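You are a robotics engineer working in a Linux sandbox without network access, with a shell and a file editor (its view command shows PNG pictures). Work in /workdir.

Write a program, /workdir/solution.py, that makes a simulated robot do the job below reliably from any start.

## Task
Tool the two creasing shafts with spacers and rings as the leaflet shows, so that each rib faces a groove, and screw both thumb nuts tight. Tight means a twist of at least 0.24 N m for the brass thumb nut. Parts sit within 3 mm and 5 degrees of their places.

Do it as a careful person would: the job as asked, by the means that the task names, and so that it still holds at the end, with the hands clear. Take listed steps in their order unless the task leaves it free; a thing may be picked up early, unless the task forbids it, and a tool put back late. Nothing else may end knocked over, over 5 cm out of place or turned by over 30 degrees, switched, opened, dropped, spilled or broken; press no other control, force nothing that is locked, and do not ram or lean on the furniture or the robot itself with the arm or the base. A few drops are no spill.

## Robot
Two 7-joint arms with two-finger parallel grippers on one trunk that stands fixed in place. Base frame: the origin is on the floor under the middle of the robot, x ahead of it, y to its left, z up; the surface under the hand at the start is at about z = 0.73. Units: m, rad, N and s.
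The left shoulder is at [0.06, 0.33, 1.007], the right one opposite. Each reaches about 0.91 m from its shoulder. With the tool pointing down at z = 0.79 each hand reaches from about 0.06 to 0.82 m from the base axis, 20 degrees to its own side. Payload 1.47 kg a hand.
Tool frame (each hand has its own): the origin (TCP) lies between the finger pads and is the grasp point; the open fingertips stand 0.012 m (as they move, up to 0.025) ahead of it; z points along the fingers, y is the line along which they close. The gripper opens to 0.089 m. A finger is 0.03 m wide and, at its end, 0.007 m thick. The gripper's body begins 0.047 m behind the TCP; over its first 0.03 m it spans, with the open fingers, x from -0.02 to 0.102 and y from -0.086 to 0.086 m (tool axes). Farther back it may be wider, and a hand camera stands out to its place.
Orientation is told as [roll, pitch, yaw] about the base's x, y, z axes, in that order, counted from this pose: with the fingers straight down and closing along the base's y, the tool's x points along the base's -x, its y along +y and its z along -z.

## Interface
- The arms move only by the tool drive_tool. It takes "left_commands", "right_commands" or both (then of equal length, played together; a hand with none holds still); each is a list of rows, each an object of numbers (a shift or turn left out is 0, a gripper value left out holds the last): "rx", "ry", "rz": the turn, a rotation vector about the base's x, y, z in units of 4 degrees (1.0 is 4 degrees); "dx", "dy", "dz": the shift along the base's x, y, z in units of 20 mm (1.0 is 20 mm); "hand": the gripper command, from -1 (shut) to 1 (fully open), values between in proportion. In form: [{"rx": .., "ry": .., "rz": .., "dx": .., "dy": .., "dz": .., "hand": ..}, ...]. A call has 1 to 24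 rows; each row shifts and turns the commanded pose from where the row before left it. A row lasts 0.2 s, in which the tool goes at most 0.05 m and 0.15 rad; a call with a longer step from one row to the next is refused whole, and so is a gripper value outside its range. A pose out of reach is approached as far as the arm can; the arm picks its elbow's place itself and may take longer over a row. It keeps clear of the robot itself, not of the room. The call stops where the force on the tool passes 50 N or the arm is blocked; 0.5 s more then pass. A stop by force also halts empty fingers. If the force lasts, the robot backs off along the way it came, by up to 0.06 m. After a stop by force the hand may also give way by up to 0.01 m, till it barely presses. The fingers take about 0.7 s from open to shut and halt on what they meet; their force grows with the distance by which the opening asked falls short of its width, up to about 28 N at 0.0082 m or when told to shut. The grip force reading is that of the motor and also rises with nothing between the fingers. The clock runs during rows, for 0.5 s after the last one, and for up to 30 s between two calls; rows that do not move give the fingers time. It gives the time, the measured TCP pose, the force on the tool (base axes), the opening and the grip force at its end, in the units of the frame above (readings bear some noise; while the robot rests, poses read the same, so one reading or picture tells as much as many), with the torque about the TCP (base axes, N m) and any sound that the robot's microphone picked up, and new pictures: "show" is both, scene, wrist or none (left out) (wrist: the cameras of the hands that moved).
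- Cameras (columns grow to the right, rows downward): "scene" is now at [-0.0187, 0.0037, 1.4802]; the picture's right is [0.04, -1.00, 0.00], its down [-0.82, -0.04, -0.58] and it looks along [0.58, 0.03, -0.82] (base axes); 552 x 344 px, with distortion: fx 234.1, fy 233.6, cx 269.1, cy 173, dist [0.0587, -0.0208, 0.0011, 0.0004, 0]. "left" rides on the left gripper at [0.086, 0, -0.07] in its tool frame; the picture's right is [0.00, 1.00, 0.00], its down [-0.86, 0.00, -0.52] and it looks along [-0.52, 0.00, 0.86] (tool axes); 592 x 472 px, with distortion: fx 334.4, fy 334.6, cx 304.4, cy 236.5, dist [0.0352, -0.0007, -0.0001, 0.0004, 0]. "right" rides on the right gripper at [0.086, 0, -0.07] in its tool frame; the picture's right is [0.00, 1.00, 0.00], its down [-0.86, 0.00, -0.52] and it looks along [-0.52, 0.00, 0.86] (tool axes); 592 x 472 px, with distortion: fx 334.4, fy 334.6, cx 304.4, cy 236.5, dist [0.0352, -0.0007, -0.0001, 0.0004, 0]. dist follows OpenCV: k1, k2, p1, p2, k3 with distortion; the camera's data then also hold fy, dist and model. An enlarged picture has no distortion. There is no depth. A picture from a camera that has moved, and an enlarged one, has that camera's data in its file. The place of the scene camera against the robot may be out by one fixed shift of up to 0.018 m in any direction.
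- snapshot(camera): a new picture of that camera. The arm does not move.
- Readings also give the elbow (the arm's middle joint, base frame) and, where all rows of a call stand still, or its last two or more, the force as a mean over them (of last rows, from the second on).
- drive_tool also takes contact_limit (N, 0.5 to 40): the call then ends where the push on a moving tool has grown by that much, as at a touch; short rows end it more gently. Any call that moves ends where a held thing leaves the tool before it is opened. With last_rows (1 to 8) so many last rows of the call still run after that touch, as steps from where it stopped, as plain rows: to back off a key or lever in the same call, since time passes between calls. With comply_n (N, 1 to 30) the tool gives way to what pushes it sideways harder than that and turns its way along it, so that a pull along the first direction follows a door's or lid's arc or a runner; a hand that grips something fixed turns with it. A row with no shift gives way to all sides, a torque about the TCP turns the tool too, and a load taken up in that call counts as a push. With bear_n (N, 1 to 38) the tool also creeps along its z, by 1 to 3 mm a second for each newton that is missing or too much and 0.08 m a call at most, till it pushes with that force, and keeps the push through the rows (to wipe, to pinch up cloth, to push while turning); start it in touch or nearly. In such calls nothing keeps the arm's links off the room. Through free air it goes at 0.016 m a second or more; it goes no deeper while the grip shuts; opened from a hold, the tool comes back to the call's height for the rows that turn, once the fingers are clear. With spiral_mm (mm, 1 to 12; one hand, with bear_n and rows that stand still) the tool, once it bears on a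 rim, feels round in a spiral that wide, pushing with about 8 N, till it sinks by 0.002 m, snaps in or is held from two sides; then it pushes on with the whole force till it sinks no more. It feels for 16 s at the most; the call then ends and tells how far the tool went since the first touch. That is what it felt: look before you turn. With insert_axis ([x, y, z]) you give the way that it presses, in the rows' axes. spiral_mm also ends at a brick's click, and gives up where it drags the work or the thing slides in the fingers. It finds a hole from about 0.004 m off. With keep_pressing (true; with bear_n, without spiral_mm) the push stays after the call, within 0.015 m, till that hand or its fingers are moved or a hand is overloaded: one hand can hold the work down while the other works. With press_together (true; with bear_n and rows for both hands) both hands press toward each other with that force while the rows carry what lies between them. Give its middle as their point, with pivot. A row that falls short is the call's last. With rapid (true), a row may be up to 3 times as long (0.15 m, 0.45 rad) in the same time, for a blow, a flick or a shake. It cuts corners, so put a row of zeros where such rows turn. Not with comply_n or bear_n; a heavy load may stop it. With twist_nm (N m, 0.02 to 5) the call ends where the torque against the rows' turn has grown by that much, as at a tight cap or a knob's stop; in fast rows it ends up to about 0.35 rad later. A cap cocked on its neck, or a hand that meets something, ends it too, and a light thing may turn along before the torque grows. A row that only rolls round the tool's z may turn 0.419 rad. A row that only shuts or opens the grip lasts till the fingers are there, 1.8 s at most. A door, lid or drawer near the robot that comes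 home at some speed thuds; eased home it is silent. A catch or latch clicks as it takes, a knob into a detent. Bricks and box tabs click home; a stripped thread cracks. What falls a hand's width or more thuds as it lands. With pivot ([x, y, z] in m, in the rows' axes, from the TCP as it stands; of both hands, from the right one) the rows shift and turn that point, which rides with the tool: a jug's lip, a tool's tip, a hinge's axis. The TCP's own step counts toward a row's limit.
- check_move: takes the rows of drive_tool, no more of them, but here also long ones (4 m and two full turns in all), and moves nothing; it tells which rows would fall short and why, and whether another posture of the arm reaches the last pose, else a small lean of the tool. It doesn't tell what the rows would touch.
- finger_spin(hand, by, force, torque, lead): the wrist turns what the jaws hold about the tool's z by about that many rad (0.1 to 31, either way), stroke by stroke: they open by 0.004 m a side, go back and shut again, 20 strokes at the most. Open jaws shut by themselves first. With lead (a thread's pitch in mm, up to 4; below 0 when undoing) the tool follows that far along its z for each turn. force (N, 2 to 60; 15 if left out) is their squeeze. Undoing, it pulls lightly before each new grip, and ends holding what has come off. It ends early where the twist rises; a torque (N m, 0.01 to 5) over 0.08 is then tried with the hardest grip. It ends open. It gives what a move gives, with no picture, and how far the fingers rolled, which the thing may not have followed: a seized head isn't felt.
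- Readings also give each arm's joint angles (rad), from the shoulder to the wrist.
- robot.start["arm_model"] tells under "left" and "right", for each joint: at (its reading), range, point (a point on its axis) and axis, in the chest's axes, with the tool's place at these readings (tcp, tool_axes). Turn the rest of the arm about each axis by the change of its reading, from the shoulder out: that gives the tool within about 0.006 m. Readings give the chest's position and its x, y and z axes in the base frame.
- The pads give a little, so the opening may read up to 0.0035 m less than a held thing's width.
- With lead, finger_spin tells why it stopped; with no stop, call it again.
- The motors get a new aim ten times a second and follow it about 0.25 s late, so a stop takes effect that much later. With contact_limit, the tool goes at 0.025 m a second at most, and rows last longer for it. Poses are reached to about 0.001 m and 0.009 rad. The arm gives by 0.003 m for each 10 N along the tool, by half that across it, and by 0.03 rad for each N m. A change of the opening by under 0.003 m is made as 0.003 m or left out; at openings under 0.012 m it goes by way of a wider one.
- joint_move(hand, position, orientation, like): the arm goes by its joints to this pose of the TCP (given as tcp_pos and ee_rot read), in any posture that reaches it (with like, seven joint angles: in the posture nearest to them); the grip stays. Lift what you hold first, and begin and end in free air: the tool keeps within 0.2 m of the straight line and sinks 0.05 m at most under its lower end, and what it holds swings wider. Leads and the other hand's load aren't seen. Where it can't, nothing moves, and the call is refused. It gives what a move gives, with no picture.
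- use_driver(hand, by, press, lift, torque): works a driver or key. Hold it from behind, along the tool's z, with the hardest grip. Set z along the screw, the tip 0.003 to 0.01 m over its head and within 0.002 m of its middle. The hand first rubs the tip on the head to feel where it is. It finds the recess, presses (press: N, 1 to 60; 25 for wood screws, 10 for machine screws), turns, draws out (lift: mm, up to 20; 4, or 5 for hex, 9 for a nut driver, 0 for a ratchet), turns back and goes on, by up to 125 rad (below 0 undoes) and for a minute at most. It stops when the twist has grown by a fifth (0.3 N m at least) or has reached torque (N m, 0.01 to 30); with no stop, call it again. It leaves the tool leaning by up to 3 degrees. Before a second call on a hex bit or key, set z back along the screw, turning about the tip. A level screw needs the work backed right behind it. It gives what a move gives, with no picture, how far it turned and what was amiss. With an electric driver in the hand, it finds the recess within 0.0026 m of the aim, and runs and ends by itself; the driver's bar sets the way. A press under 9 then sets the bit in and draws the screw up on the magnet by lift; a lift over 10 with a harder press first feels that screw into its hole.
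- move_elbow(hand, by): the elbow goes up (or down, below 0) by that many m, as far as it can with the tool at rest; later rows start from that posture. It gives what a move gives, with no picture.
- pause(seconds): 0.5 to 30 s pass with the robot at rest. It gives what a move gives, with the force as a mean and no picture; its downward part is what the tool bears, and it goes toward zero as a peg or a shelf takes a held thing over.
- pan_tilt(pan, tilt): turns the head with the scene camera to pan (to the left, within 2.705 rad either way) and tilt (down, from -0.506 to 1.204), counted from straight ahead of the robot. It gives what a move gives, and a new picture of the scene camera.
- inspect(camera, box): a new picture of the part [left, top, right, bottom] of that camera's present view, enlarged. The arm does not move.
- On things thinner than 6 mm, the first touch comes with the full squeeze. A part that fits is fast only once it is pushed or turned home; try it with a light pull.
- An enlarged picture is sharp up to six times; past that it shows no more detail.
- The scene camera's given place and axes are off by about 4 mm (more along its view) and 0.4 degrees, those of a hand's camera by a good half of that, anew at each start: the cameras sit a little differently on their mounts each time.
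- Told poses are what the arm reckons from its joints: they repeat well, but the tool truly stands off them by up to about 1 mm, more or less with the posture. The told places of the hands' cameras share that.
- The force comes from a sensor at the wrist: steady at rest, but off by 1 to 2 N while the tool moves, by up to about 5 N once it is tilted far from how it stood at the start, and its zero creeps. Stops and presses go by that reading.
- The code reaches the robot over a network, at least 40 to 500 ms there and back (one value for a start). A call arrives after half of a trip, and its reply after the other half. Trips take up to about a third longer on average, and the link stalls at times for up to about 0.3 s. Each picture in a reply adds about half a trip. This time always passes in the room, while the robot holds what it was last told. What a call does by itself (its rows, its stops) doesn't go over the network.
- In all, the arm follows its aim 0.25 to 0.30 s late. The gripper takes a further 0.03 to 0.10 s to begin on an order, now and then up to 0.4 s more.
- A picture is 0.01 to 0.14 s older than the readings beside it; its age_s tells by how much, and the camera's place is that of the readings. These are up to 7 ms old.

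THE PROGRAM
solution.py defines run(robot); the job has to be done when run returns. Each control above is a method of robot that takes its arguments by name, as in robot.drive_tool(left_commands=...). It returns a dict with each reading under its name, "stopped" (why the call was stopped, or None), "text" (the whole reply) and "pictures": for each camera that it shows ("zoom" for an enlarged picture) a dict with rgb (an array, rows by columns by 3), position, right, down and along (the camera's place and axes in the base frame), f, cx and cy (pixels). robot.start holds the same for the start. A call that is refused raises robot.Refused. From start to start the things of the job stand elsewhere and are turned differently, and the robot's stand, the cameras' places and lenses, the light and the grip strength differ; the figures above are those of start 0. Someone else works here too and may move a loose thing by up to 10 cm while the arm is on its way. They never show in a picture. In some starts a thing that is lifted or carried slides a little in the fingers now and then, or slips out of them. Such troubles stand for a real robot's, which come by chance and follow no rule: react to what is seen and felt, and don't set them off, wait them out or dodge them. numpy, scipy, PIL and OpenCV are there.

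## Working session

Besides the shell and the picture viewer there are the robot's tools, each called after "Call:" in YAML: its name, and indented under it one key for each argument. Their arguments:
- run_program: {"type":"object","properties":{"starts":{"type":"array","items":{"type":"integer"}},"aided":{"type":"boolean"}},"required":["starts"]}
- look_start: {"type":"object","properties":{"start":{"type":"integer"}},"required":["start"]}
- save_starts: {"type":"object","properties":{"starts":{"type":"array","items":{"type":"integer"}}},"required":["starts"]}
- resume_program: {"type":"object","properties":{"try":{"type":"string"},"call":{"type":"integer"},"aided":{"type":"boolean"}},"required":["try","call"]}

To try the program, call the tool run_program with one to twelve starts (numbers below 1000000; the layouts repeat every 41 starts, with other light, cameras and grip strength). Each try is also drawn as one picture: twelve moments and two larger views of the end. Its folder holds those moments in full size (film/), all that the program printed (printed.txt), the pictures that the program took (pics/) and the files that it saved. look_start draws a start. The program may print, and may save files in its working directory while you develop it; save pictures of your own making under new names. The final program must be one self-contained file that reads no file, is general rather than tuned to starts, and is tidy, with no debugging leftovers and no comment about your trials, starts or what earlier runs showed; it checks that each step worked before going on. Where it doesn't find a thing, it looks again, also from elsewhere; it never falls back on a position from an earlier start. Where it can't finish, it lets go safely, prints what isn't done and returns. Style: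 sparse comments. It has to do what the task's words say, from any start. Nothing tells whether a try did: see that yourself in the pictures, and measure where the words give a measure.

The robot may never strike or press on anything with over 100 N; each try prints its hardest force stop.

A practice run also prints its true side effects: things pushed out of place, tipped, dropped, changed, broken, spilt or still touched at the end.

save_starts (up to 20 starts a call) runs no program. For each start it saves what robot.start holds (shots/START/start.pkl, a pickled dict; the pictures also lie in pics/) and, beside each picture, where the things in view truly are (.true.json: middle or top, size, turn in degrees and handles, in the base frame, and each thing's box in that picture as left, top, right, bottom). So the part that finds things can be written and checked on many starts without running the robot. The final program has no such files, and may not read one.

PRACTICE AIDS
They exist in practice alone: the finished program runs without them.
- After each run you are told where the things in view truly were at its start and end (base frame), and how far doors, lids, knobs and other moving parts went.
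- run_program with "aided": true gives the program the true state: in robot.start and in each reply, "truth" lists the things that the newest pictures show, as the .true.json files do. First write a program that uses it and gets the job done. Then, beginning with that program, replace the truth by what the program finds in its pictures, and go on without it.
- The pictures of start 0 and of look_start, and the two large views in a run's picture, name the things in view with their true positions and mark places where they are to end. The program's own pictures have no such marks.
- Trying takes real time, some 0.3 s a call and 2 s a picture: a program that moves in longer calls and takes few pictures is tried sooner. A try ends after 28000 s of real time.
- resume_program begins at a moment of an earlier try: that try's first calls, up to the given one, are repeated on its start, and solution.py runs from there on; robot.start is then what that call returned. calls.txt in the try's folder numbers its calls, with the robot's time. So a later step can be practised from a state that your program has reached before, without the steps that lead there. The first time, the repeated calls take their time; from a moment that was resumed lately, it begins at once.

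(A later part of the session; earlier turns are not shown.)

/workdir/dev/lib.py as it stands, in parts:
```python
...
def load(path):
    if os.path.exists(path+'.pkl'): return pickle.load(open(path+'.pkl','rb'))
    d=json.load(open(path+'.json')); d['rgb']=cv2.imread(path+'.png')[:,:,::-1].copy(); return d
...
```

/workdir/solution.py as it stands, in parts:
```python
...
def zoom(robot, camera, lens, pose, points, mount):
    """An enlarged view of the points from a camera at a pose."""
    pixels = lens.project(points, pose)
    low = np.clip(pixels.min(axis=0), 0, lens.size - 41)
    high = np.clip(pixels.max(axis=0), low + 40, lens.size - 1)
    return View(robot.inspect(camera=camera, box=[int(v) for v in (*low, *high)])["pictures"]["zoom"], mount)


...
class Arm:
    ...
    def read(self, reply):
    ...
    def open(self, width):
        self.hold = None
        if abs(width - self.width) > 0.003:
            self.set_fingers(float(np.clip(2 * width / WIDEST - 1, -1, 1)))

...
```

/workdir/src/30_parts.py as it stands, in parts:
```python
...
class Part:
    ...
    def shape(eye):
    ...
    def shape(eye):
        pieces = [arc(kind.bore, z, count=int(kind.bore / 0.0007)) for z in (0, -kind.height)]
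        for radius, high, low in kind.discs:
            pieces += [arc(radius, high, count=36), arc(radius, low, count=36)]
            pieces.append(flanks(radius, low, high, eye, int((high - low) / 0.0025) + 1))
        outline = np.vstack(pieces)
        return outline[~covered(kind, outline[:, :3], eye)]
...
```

View /tmp/a.png

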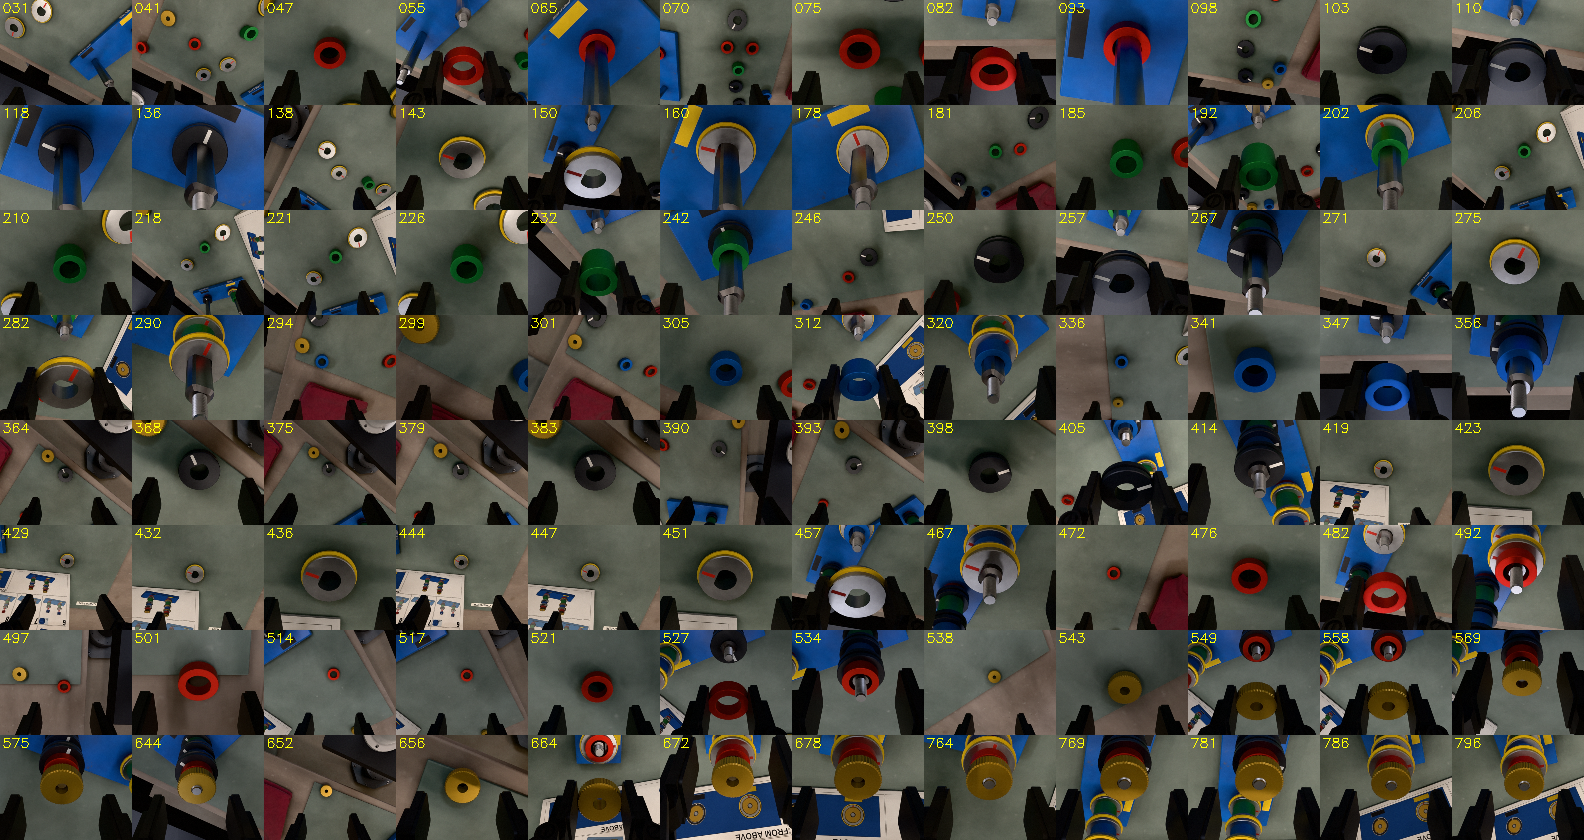

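```bash
cd /workdir; python3 - <<'E'
import cv2,numpy as np
d='/workdir/runs/040_start502/pics/'
T=[]
for n in (368,383,398,414,534,644):
    im=cv2.imread(d+f'{n}_zoom.png'); im=(255*(im/255.)**0.6).astype(np.uint8)
    im=cv2.resize(im,(530,422)); cv2.putText(im,str(n),(4,20),0,0.7,(0,255,255),2); T.append(im)
cv2.imwrite('/tmp/a.png',np.vstack([np.hstack(T[:3]),np.hstack(T[3:])]))
E
```

```text
(no output)
```

View /tmp/a.png

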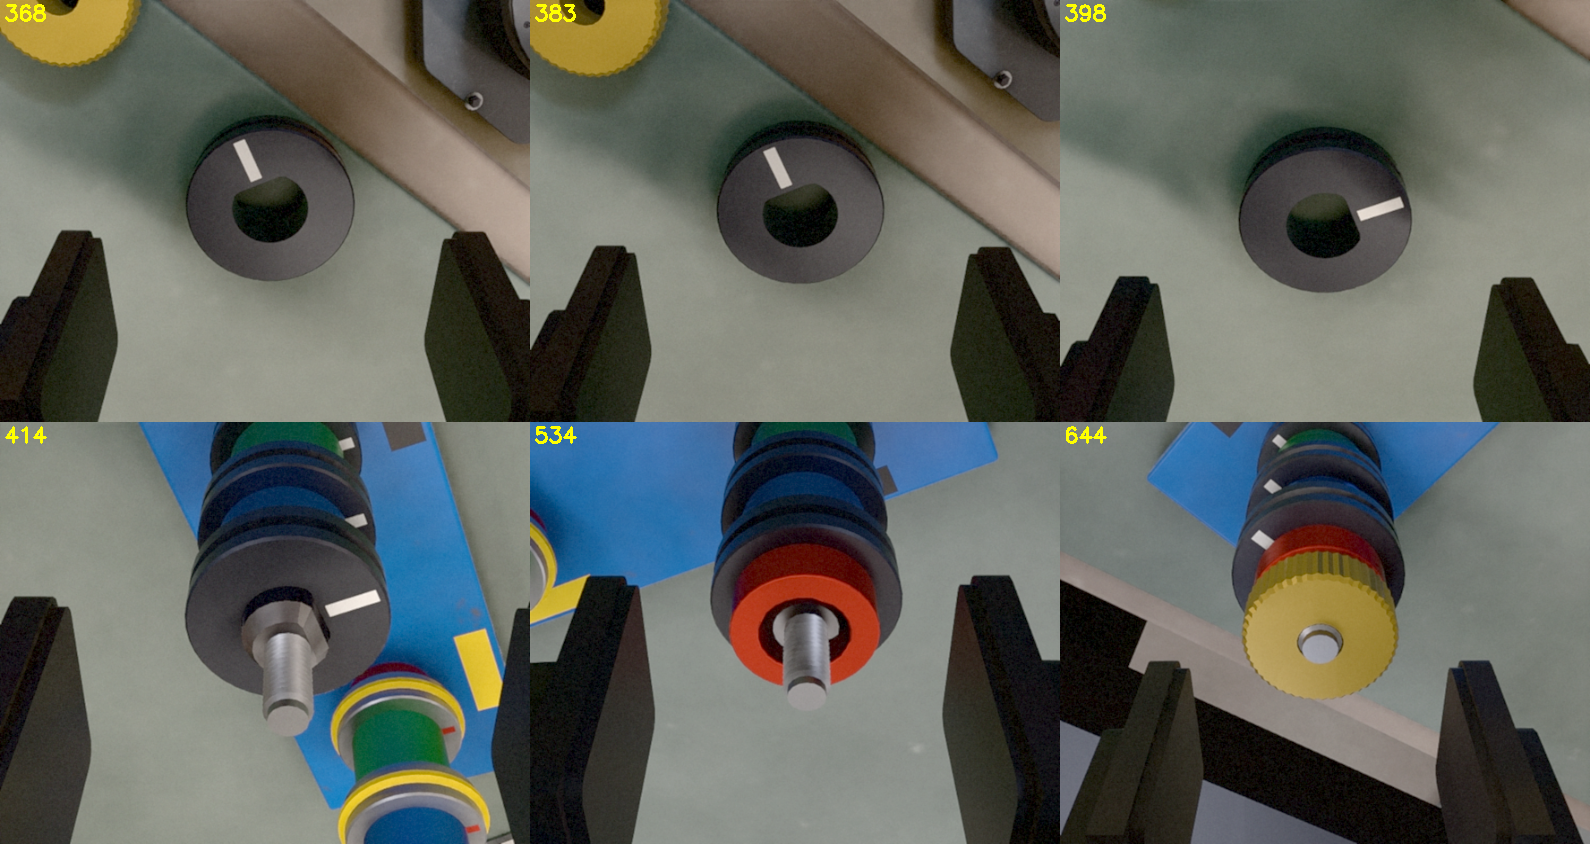

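```bash
cd /workdir && cmp solution.py dev/final_v7.py && echo same && wc -l solution.py && ls runs | tail -30 && cat dev/t30.py
```

```text
same
1861 solution.py
038_start350
038_start351
038_start352
038_start354
038_start355
038_start367
039_start422
039_start425
039_start426
039_start428
039_start431
039_start439
039_start440
039_start441
039_start443
039_start445
039_start446
039_start447
040_start494
040_start495
040_start497
040_start499
040_start502
040_start505
040_start511
040_start517
040_start524
040_start526
040_start530
040_start532
import glob,json,sys,cv2,numpy as np
ims=[]
for run in ('038','039'):
  for d in sorted(glob.glob(f'/workdir/runs/{run}_*')):
    fs=sorted(glob.glob(d+'/pics/*zoom.json'),key=lambda f:int(f.split('/')[-1].split('_')[0]))
    J=[json.load(open(f)) for f in fs]
    out=[]
    for i,j in enumerate(J):
        if 0.98<j['position'][2]<1.2 and j['f']<430:
            out.append(round(j['f']))
            if run=='039':
                t=cv2.resize(cv2.imread(fs[i][:-4]+'png'),(240,190)); cv2.putText(t,f"{d[-3:]} f{out[-1]}",(4,16),0,0.55,(0,255,255),2); ims.append(t)
    try: extra=open(d+'/log.txt').read().count('LOST')
    except OSError: extra=''
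    print(d[-3:],out,extra)
while len(ims)%6: ims.append(ims[0]*0)
cv2.imwrite('/tmp/a.png',np.vstack([np.hstack(ims[i:i+6]) for i in range(0,len(ims),6)]))
```

```bash
cd /workdir && for d in runs/040_*; do echo "== $d"; ls $d | tr '\n' ' '; echo; cat $d/printed.txt | tail -8; done
```

```text
== runs/040_start494
calls.txt film film.png pics printed.txt solution.py 
Both shafts are tooled and both nuts are tight.
== runs/040_start495
calls.txt film film.png pics printed.txt solution.py 
Both shafts are tooled and both nuts are tight.
== runs/040_start497
calls.txt film film.png pics printed.txt solution.py 
Both shafts are tooled and both nuts are tight.
== runs/040_start499
calls.txt film film.png pics printed.txt solution.py 
Both shafts are tooled and both nuts are tight.
== runs/040_start502
calls.txt film film.png pics printed.txt solution.py 
Both shafts are tooled and both nuts are tight.
== runs/040_start505
calls.txt film film.png pics printed.txt solution.py 
Both shafts are tooled and both nuts are tight.
== runs/040_start511
calls.txt film film.png pics printed.txt solution.py 
Both shafts are tooled and both nuts are tight.
== runs/040_start517
calls.txt film film.png pics printed.txt solution.py 
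Both shafts are tooled and both nuts are tight.
== runs/040_start524
calls.txt film film.png pics printed.txt solution.py 
Both shafts are tooled and both nuts are tight.
== runs/040_start526
calls.txt film film.png pics printed.txt solution.py 
Both shafts are tooled and both nuts are tight.
== runs/040_start530
calls.txt film film.png pics printed.txt solution.py 
Both shafts are tooled and both nuts are tight.
== runs/040_start532
calls.txt film film.png pics printed.txt solution.py 
Both shafts are tooled and both nuts are tight.
```

```bash
cd /workdir && sed -e "s/('038','039')/('040',)/; s/run=='039'/run=='040'/" dev/t30.py > dev/t31.py && python dev/t31.py; ls runs/040_start494/film | head -30; python - <<'E'
import glob,cv2,numpy as np
ims=[]
for d in sorted(glob.glob('/workdir/runs/040_*')):
    fs=sorted(glob.glob(d+'/film/*.png'))
    im=cv2.imread(fs[-1]); 
    t=cv2.resize(im,(480,int(480*im.shape[0]/im.shape[1])),interpolation=cv2.INTER_AREA)
    cv2.putText(t,d[-3:],(4,20),0,0.7,(0,255,255),2); ims.append(t)
cv2.imwrite('/tmp/b.png',np.vstack([np.hstack(ims[i:i+4]) for i in range(0,12,4)]))
print(fs[-1],im.shape)
E
```

```text
494 [424] 
495 [] 
497 [381, 397, 367] 
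499 [401] 
502 [369, 387, 403, 364, 368] 
505 [] 
511 [410] 
517 [] 
524 [] 
526 [399] 
530 [] 
532 [369, 378] 
00_0s.png
01_34s.png
02_89s.png
03_130s.png
04_184s.png
05_293s.png
06_410s.png
07_638s.png
08_745s.png
09_880s.png
10_1083s.png
11_1225s.png
/workdir/runs/040_start532/film/11_1196s.png (400, 640, 3)
```

View /tmp/a.png

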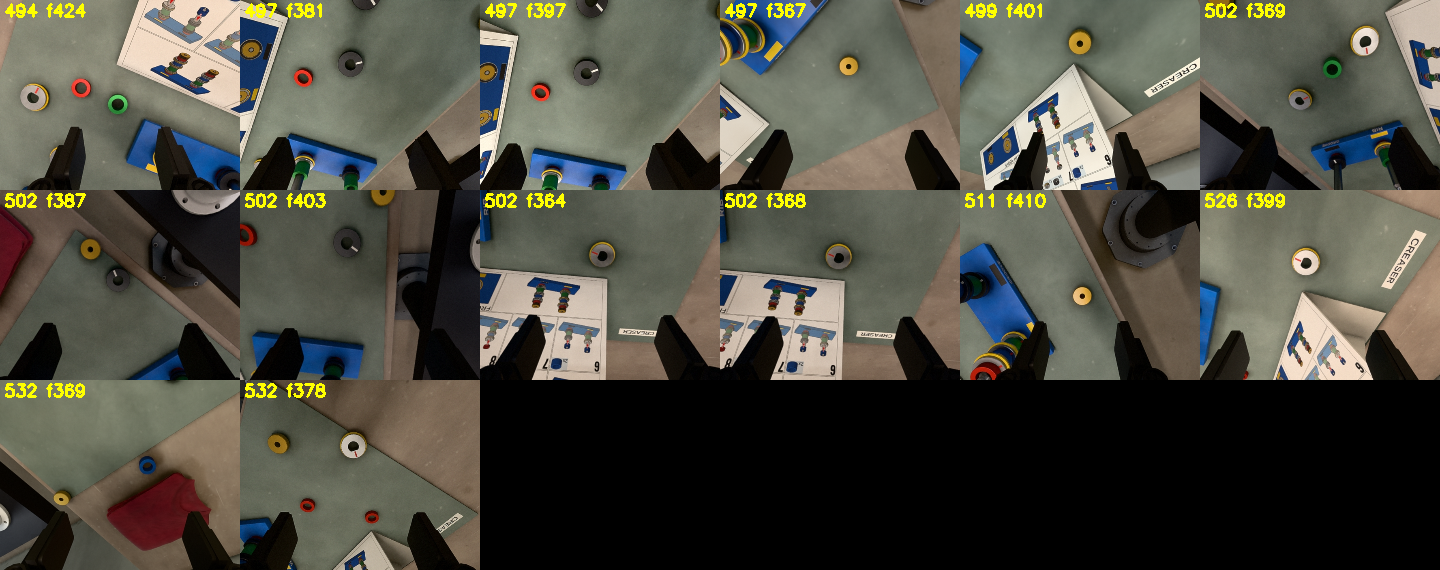

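View /tmp/b.png

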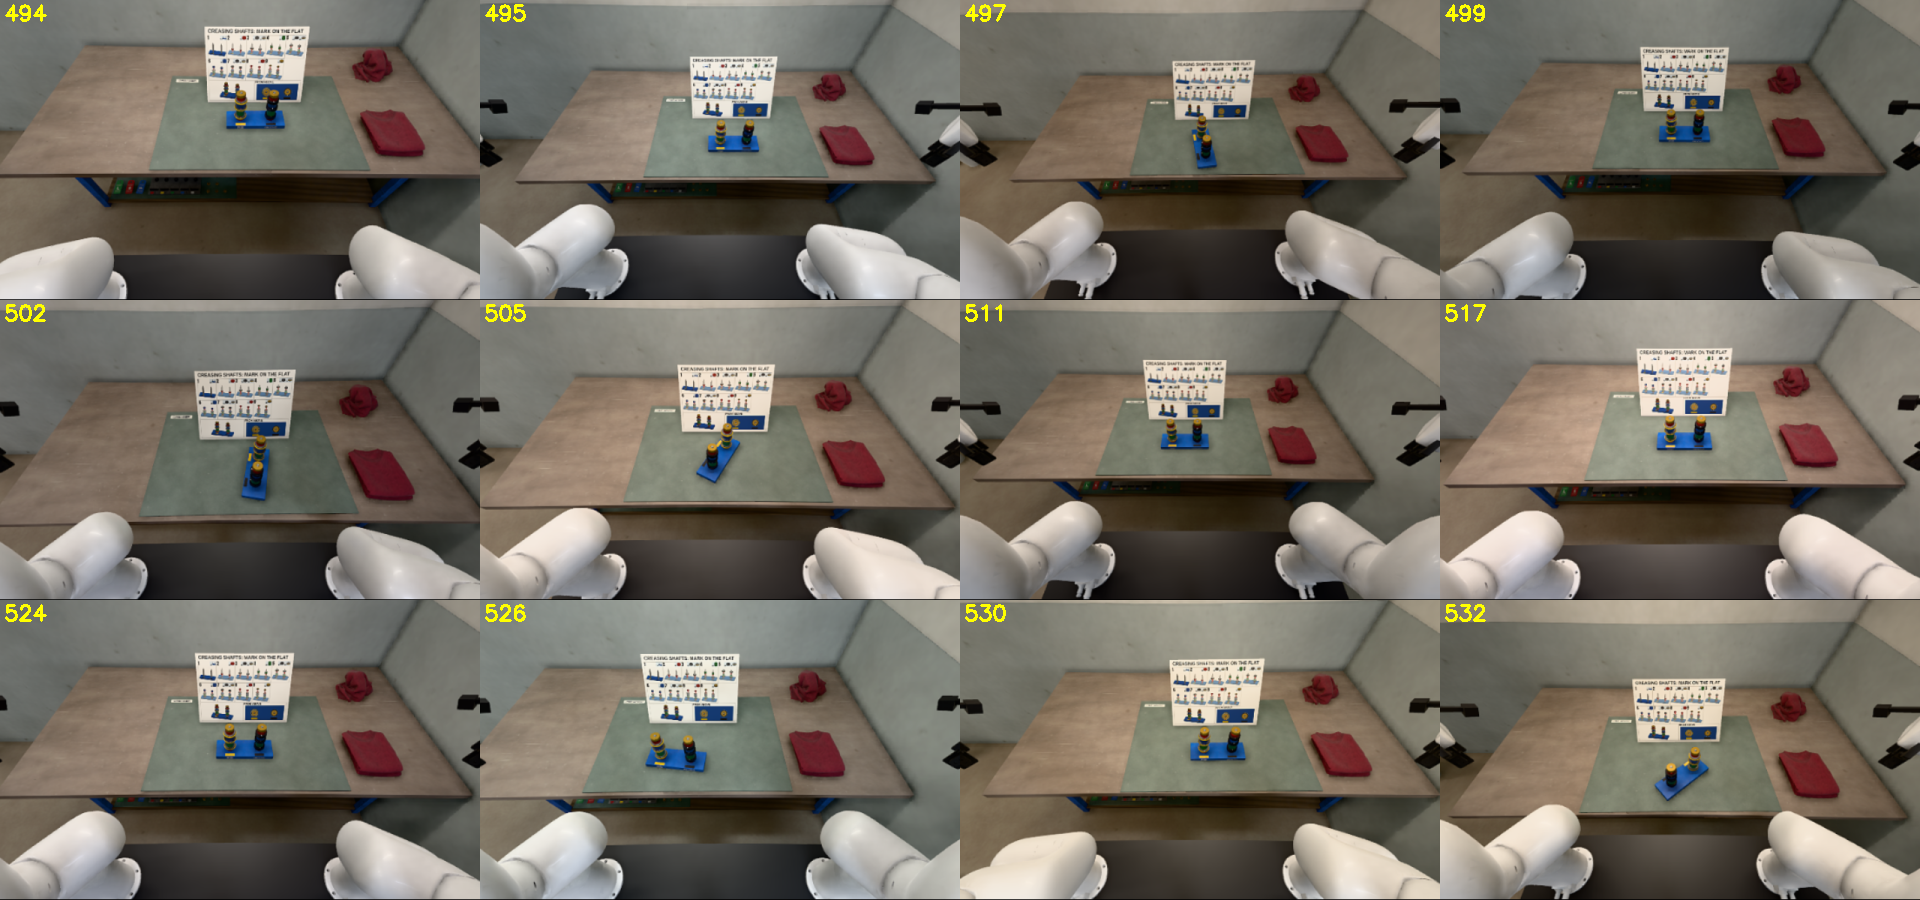

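```bash
cd /workdir && python - <<'E'
import glob,json
for s in ('494','499','511','526','497'):
    d=f'/workdir/runs/040_start{s}'
    L=open(d+'/calls.txt').read().splitlines()
    fs=sorted(glob.glob(d+'/pics/*zoom.json'),key=lambda f:int(f.split('/')[-1].split('_')[0]))
    for f in fs:
        j=json.load(open(f))
        if 0.98<j['position'][2]<1.2 and j['f']<430:
            print('==',s,f.split('/')[-1],len(L),{k:j[k] for k in j if k in('time_s','call','age_s')})
print('\n'.join(l[:200] for l in L[:8]))
E
grep -n "def " solution.py | sed -n 60,140p
```

```text
== 494 176_zoom.json 711 {'age_s': 0.034}
== 499 576_zoom.json 670 {'age_s': 0.116}
== 511 644_zoom.json 714 {'age_s': 0.115}
== 526 274_zoom.json 683 {'age_s': 0.046}
== 497 215_zoom.json 739 {'age_s': 0.112}
== 497 230_zoom.json 739 {'age_s': 0.096}
== 497 603_zoom.json 739 {'age_s': 0.106}
1 2.7 s joint_move
2 5.9 s joint_move
3 7.0 s pan_tilt
4 8.3 s inspect
5 12.8 s drive_tool
6 14.3 s joint_move
7 14.5 s snapshot
8 17.7 s drive_tool
436:    def shape(eye):
446:def face_points(kind, middle=0.0, half=np.pi):
451:def colour_merit(view, cast, kind, pose, half=np.pi):
466:def find_mark(view, kind, pose, within):
480:def refine(view, cast, kind, pose, spread, on_shaft=False):
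490:def measure_lying(view, cast, kind, point):
511:def paint(kind, rgb, cast, ground):
519:def settled(view, cast, kind, pose, shift, lean):
541:def measure_stray(view, cast, kind, point, floor):
543:    def resting(middle, axes):
548:    def best_of(leans, azimuths):
566:def spot_strays(view, cast, kind, middle, half):
577:def measure_held(view, cast, kind, pose):
590:def measure_seated(view, cast, kind, pose):
597:def find_parts(view, cast, middle, half, hidden):
621:def distinct(parts):
629:def mat_cast(view, middle, half):
643:def sheet_points(across, up):
648:def sheet_shape(eye):
652:def find_leaflet(view, level):
658:    def rim(inset):
679:def spot_stand(view, leaflet, level):
696:def measure_stand(view, rough, stacks=None):
710:def calibrate(pictures, rough, stacks):
719:    def camera(y, index):
722:    def errors(y):
736:def square(middle, half, height=0.0):
745:    def __init__(self):
751:    def shaft(self, name, height):
754:    def ring_yaw(self, name):
758:    def from_shafts(self, point):
761:    def loose(self, kind):
764:    def note(self, found):
767:    def forget(self, part):
770:    def floor(self, part):
775:    def avoid(self, spot):
778:    def map_mat(self, view):
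792:    def parts_in(self, view, cast, middle, half):
800:        def hidden(point, hulls):
815:    def credible(self, part):
820:    def obstacles(self, near, but=None, within=0.2):
837:    def free_spots(self, but=None):
864:def fingertip(width):
869:def tool_axes(azimuth, tilt):
876:def tilt_of(tool):
880:def wrist(hand, tool):
888:def stretch(hand, tool):
892:def slack(hand, tool):
900:def posture(hand, tool):
912:def hand_boxes(width):
924:def clearance(hand, tool, width, balls):
940:    def __init__(self, kind, tilt, foot=None, spin=0.0, width=None):
950:    def above(cls, kind, tilt, middle, height, width):
954:    def tool(self, foot, azimuth):
958:    def part(self, tool):
962:    def seen_as(self, tool, part):
969:    def hover(self, tip, azimuth):
974:    def deepest(self, tip, seat):
979:def raised(tool, z):
997:    def __init__(self, cost, part, hand, hold, take, give, spot=None, release=None):
1002:def stance_costs(hand, tools, width, balls):
1014:def tilt_cost(tilt):
1018:def table_costs(hand, hold, foot, azimuths, balls):
1023:def mat_costs(bench, part, foot, azimuths):
1030:def shaft_costs(bench, hand, hold, shaft, azimuths):
1038:def best_by_turn(first, second):
1044:def plan_part(bench, part, shaft, effort, detour):
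1075:def plan_release(bench, hand, hold, but=None):
1090:def plan_righting(bench, part, effort, whim):
1135:def plan_move(bench, parts, shaft, busy, tool, whim):
1137:    def effort(hand, azimuths):
1141:    def rank(move):
1155:def plan_squaring(bench, ring, busy):
1171:def plan_strokes(bench, shaft, busy):
1197:def zoom(robot, camera, lens, pose, points, mount):
1205:def between(start, end, shift, angle):
1212:def angle_between(a, b):
1217:    def __init__(self, robot, name):
1224:    def read(self, reply):
1225:        def get(key):
1236:    def drive(self, rows, **options):
```

```bash
cd /workdir && for p in "494 176" "499 576" "511 644" "526 274" "497 215"; do set -- $p; echo "== $1"; awk -v n=$2 'NR>=n-12 && NR<=n+1' runs/040_start$1/calls.txt | awk '{printf "%s:%s:%s  ",$1,$2,$4} END{print ""}'; done
```

```text
== 494
164:285.4:drive_tool  165:286.9:drive_tool  166:288.0:drive_tool  167:288.1:inspect  168:289.1:drive_tool  169:290.5:drive_tool  170:293.0:drive_tool  171:293.1:inspect  172:294.8:drive_tool  173:296.1:drive_tool  174:299.9:drive_tool  175:300.1:inspect  176:301.2:drive_tool  177:303.8:drive_tool  
== 499
564:997.9:drive_tool  565:1001.5:drive_tool  566:1002.4:drive_tool  567:1003.2:drive_tool  568:1004.1:drive_tool  569:1005.7:drive_tool  570:1011.4:drive_tool  571:1015.6:drive_tool  572:1017.5:drive_tool  573:1020.9:drive_tool  574:1021.8:drive_tool  575:1022.6:drive_tool  576:1023.5:drive_tool  577:1025.9:drive_tool  
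== 511
632:1222.0:drive_tool  633:1228.0:drive_tool  634:1231.4:drive_tool  635:1232.5:drive_tool  636:1236.1:drive_tool  637:1237.1:drive_tool  638:1238.1:drive_tool  639:1239.1:drive_tool  640:1240.5:drive_tool  641:1246.5:drive_tool  642:1250.9:drive_tool  643:1252.9:drive_tool  644:1256.5:drive_tool  645:1257.5:drive_tool  
== 526
262:449.4:drive_tool  263:449.5:inspect  264:453.0:drive_tool  265:454.2:drive_tool  266:457.8:drive_tool  267:457.9:inspect  268:458.9:drive_tool  269:461.6:drive_tool  270:462.7:drive_tool  271:464.8:drive_tool  272:468.2:drive_tool  273:468.4:inspect  274:469.8:drive_tool  275:471.5:drive_tool  
== 497
203:338.8:drive_tool  204:338.9:inspect  205:340.1:drive_tool  206:342.5:drive_tool  207:344.3:drive_tool  208:346.4:drive_tool  209:351.9:drive_tool  210:353.7:drive_tool  211:353.9:inspect  212:355.1:drive_tool  213:355.9:drive_tool  214:356.8:drive_tool  215:357.7:drive_tool  216:362.1:drive_tool  
```

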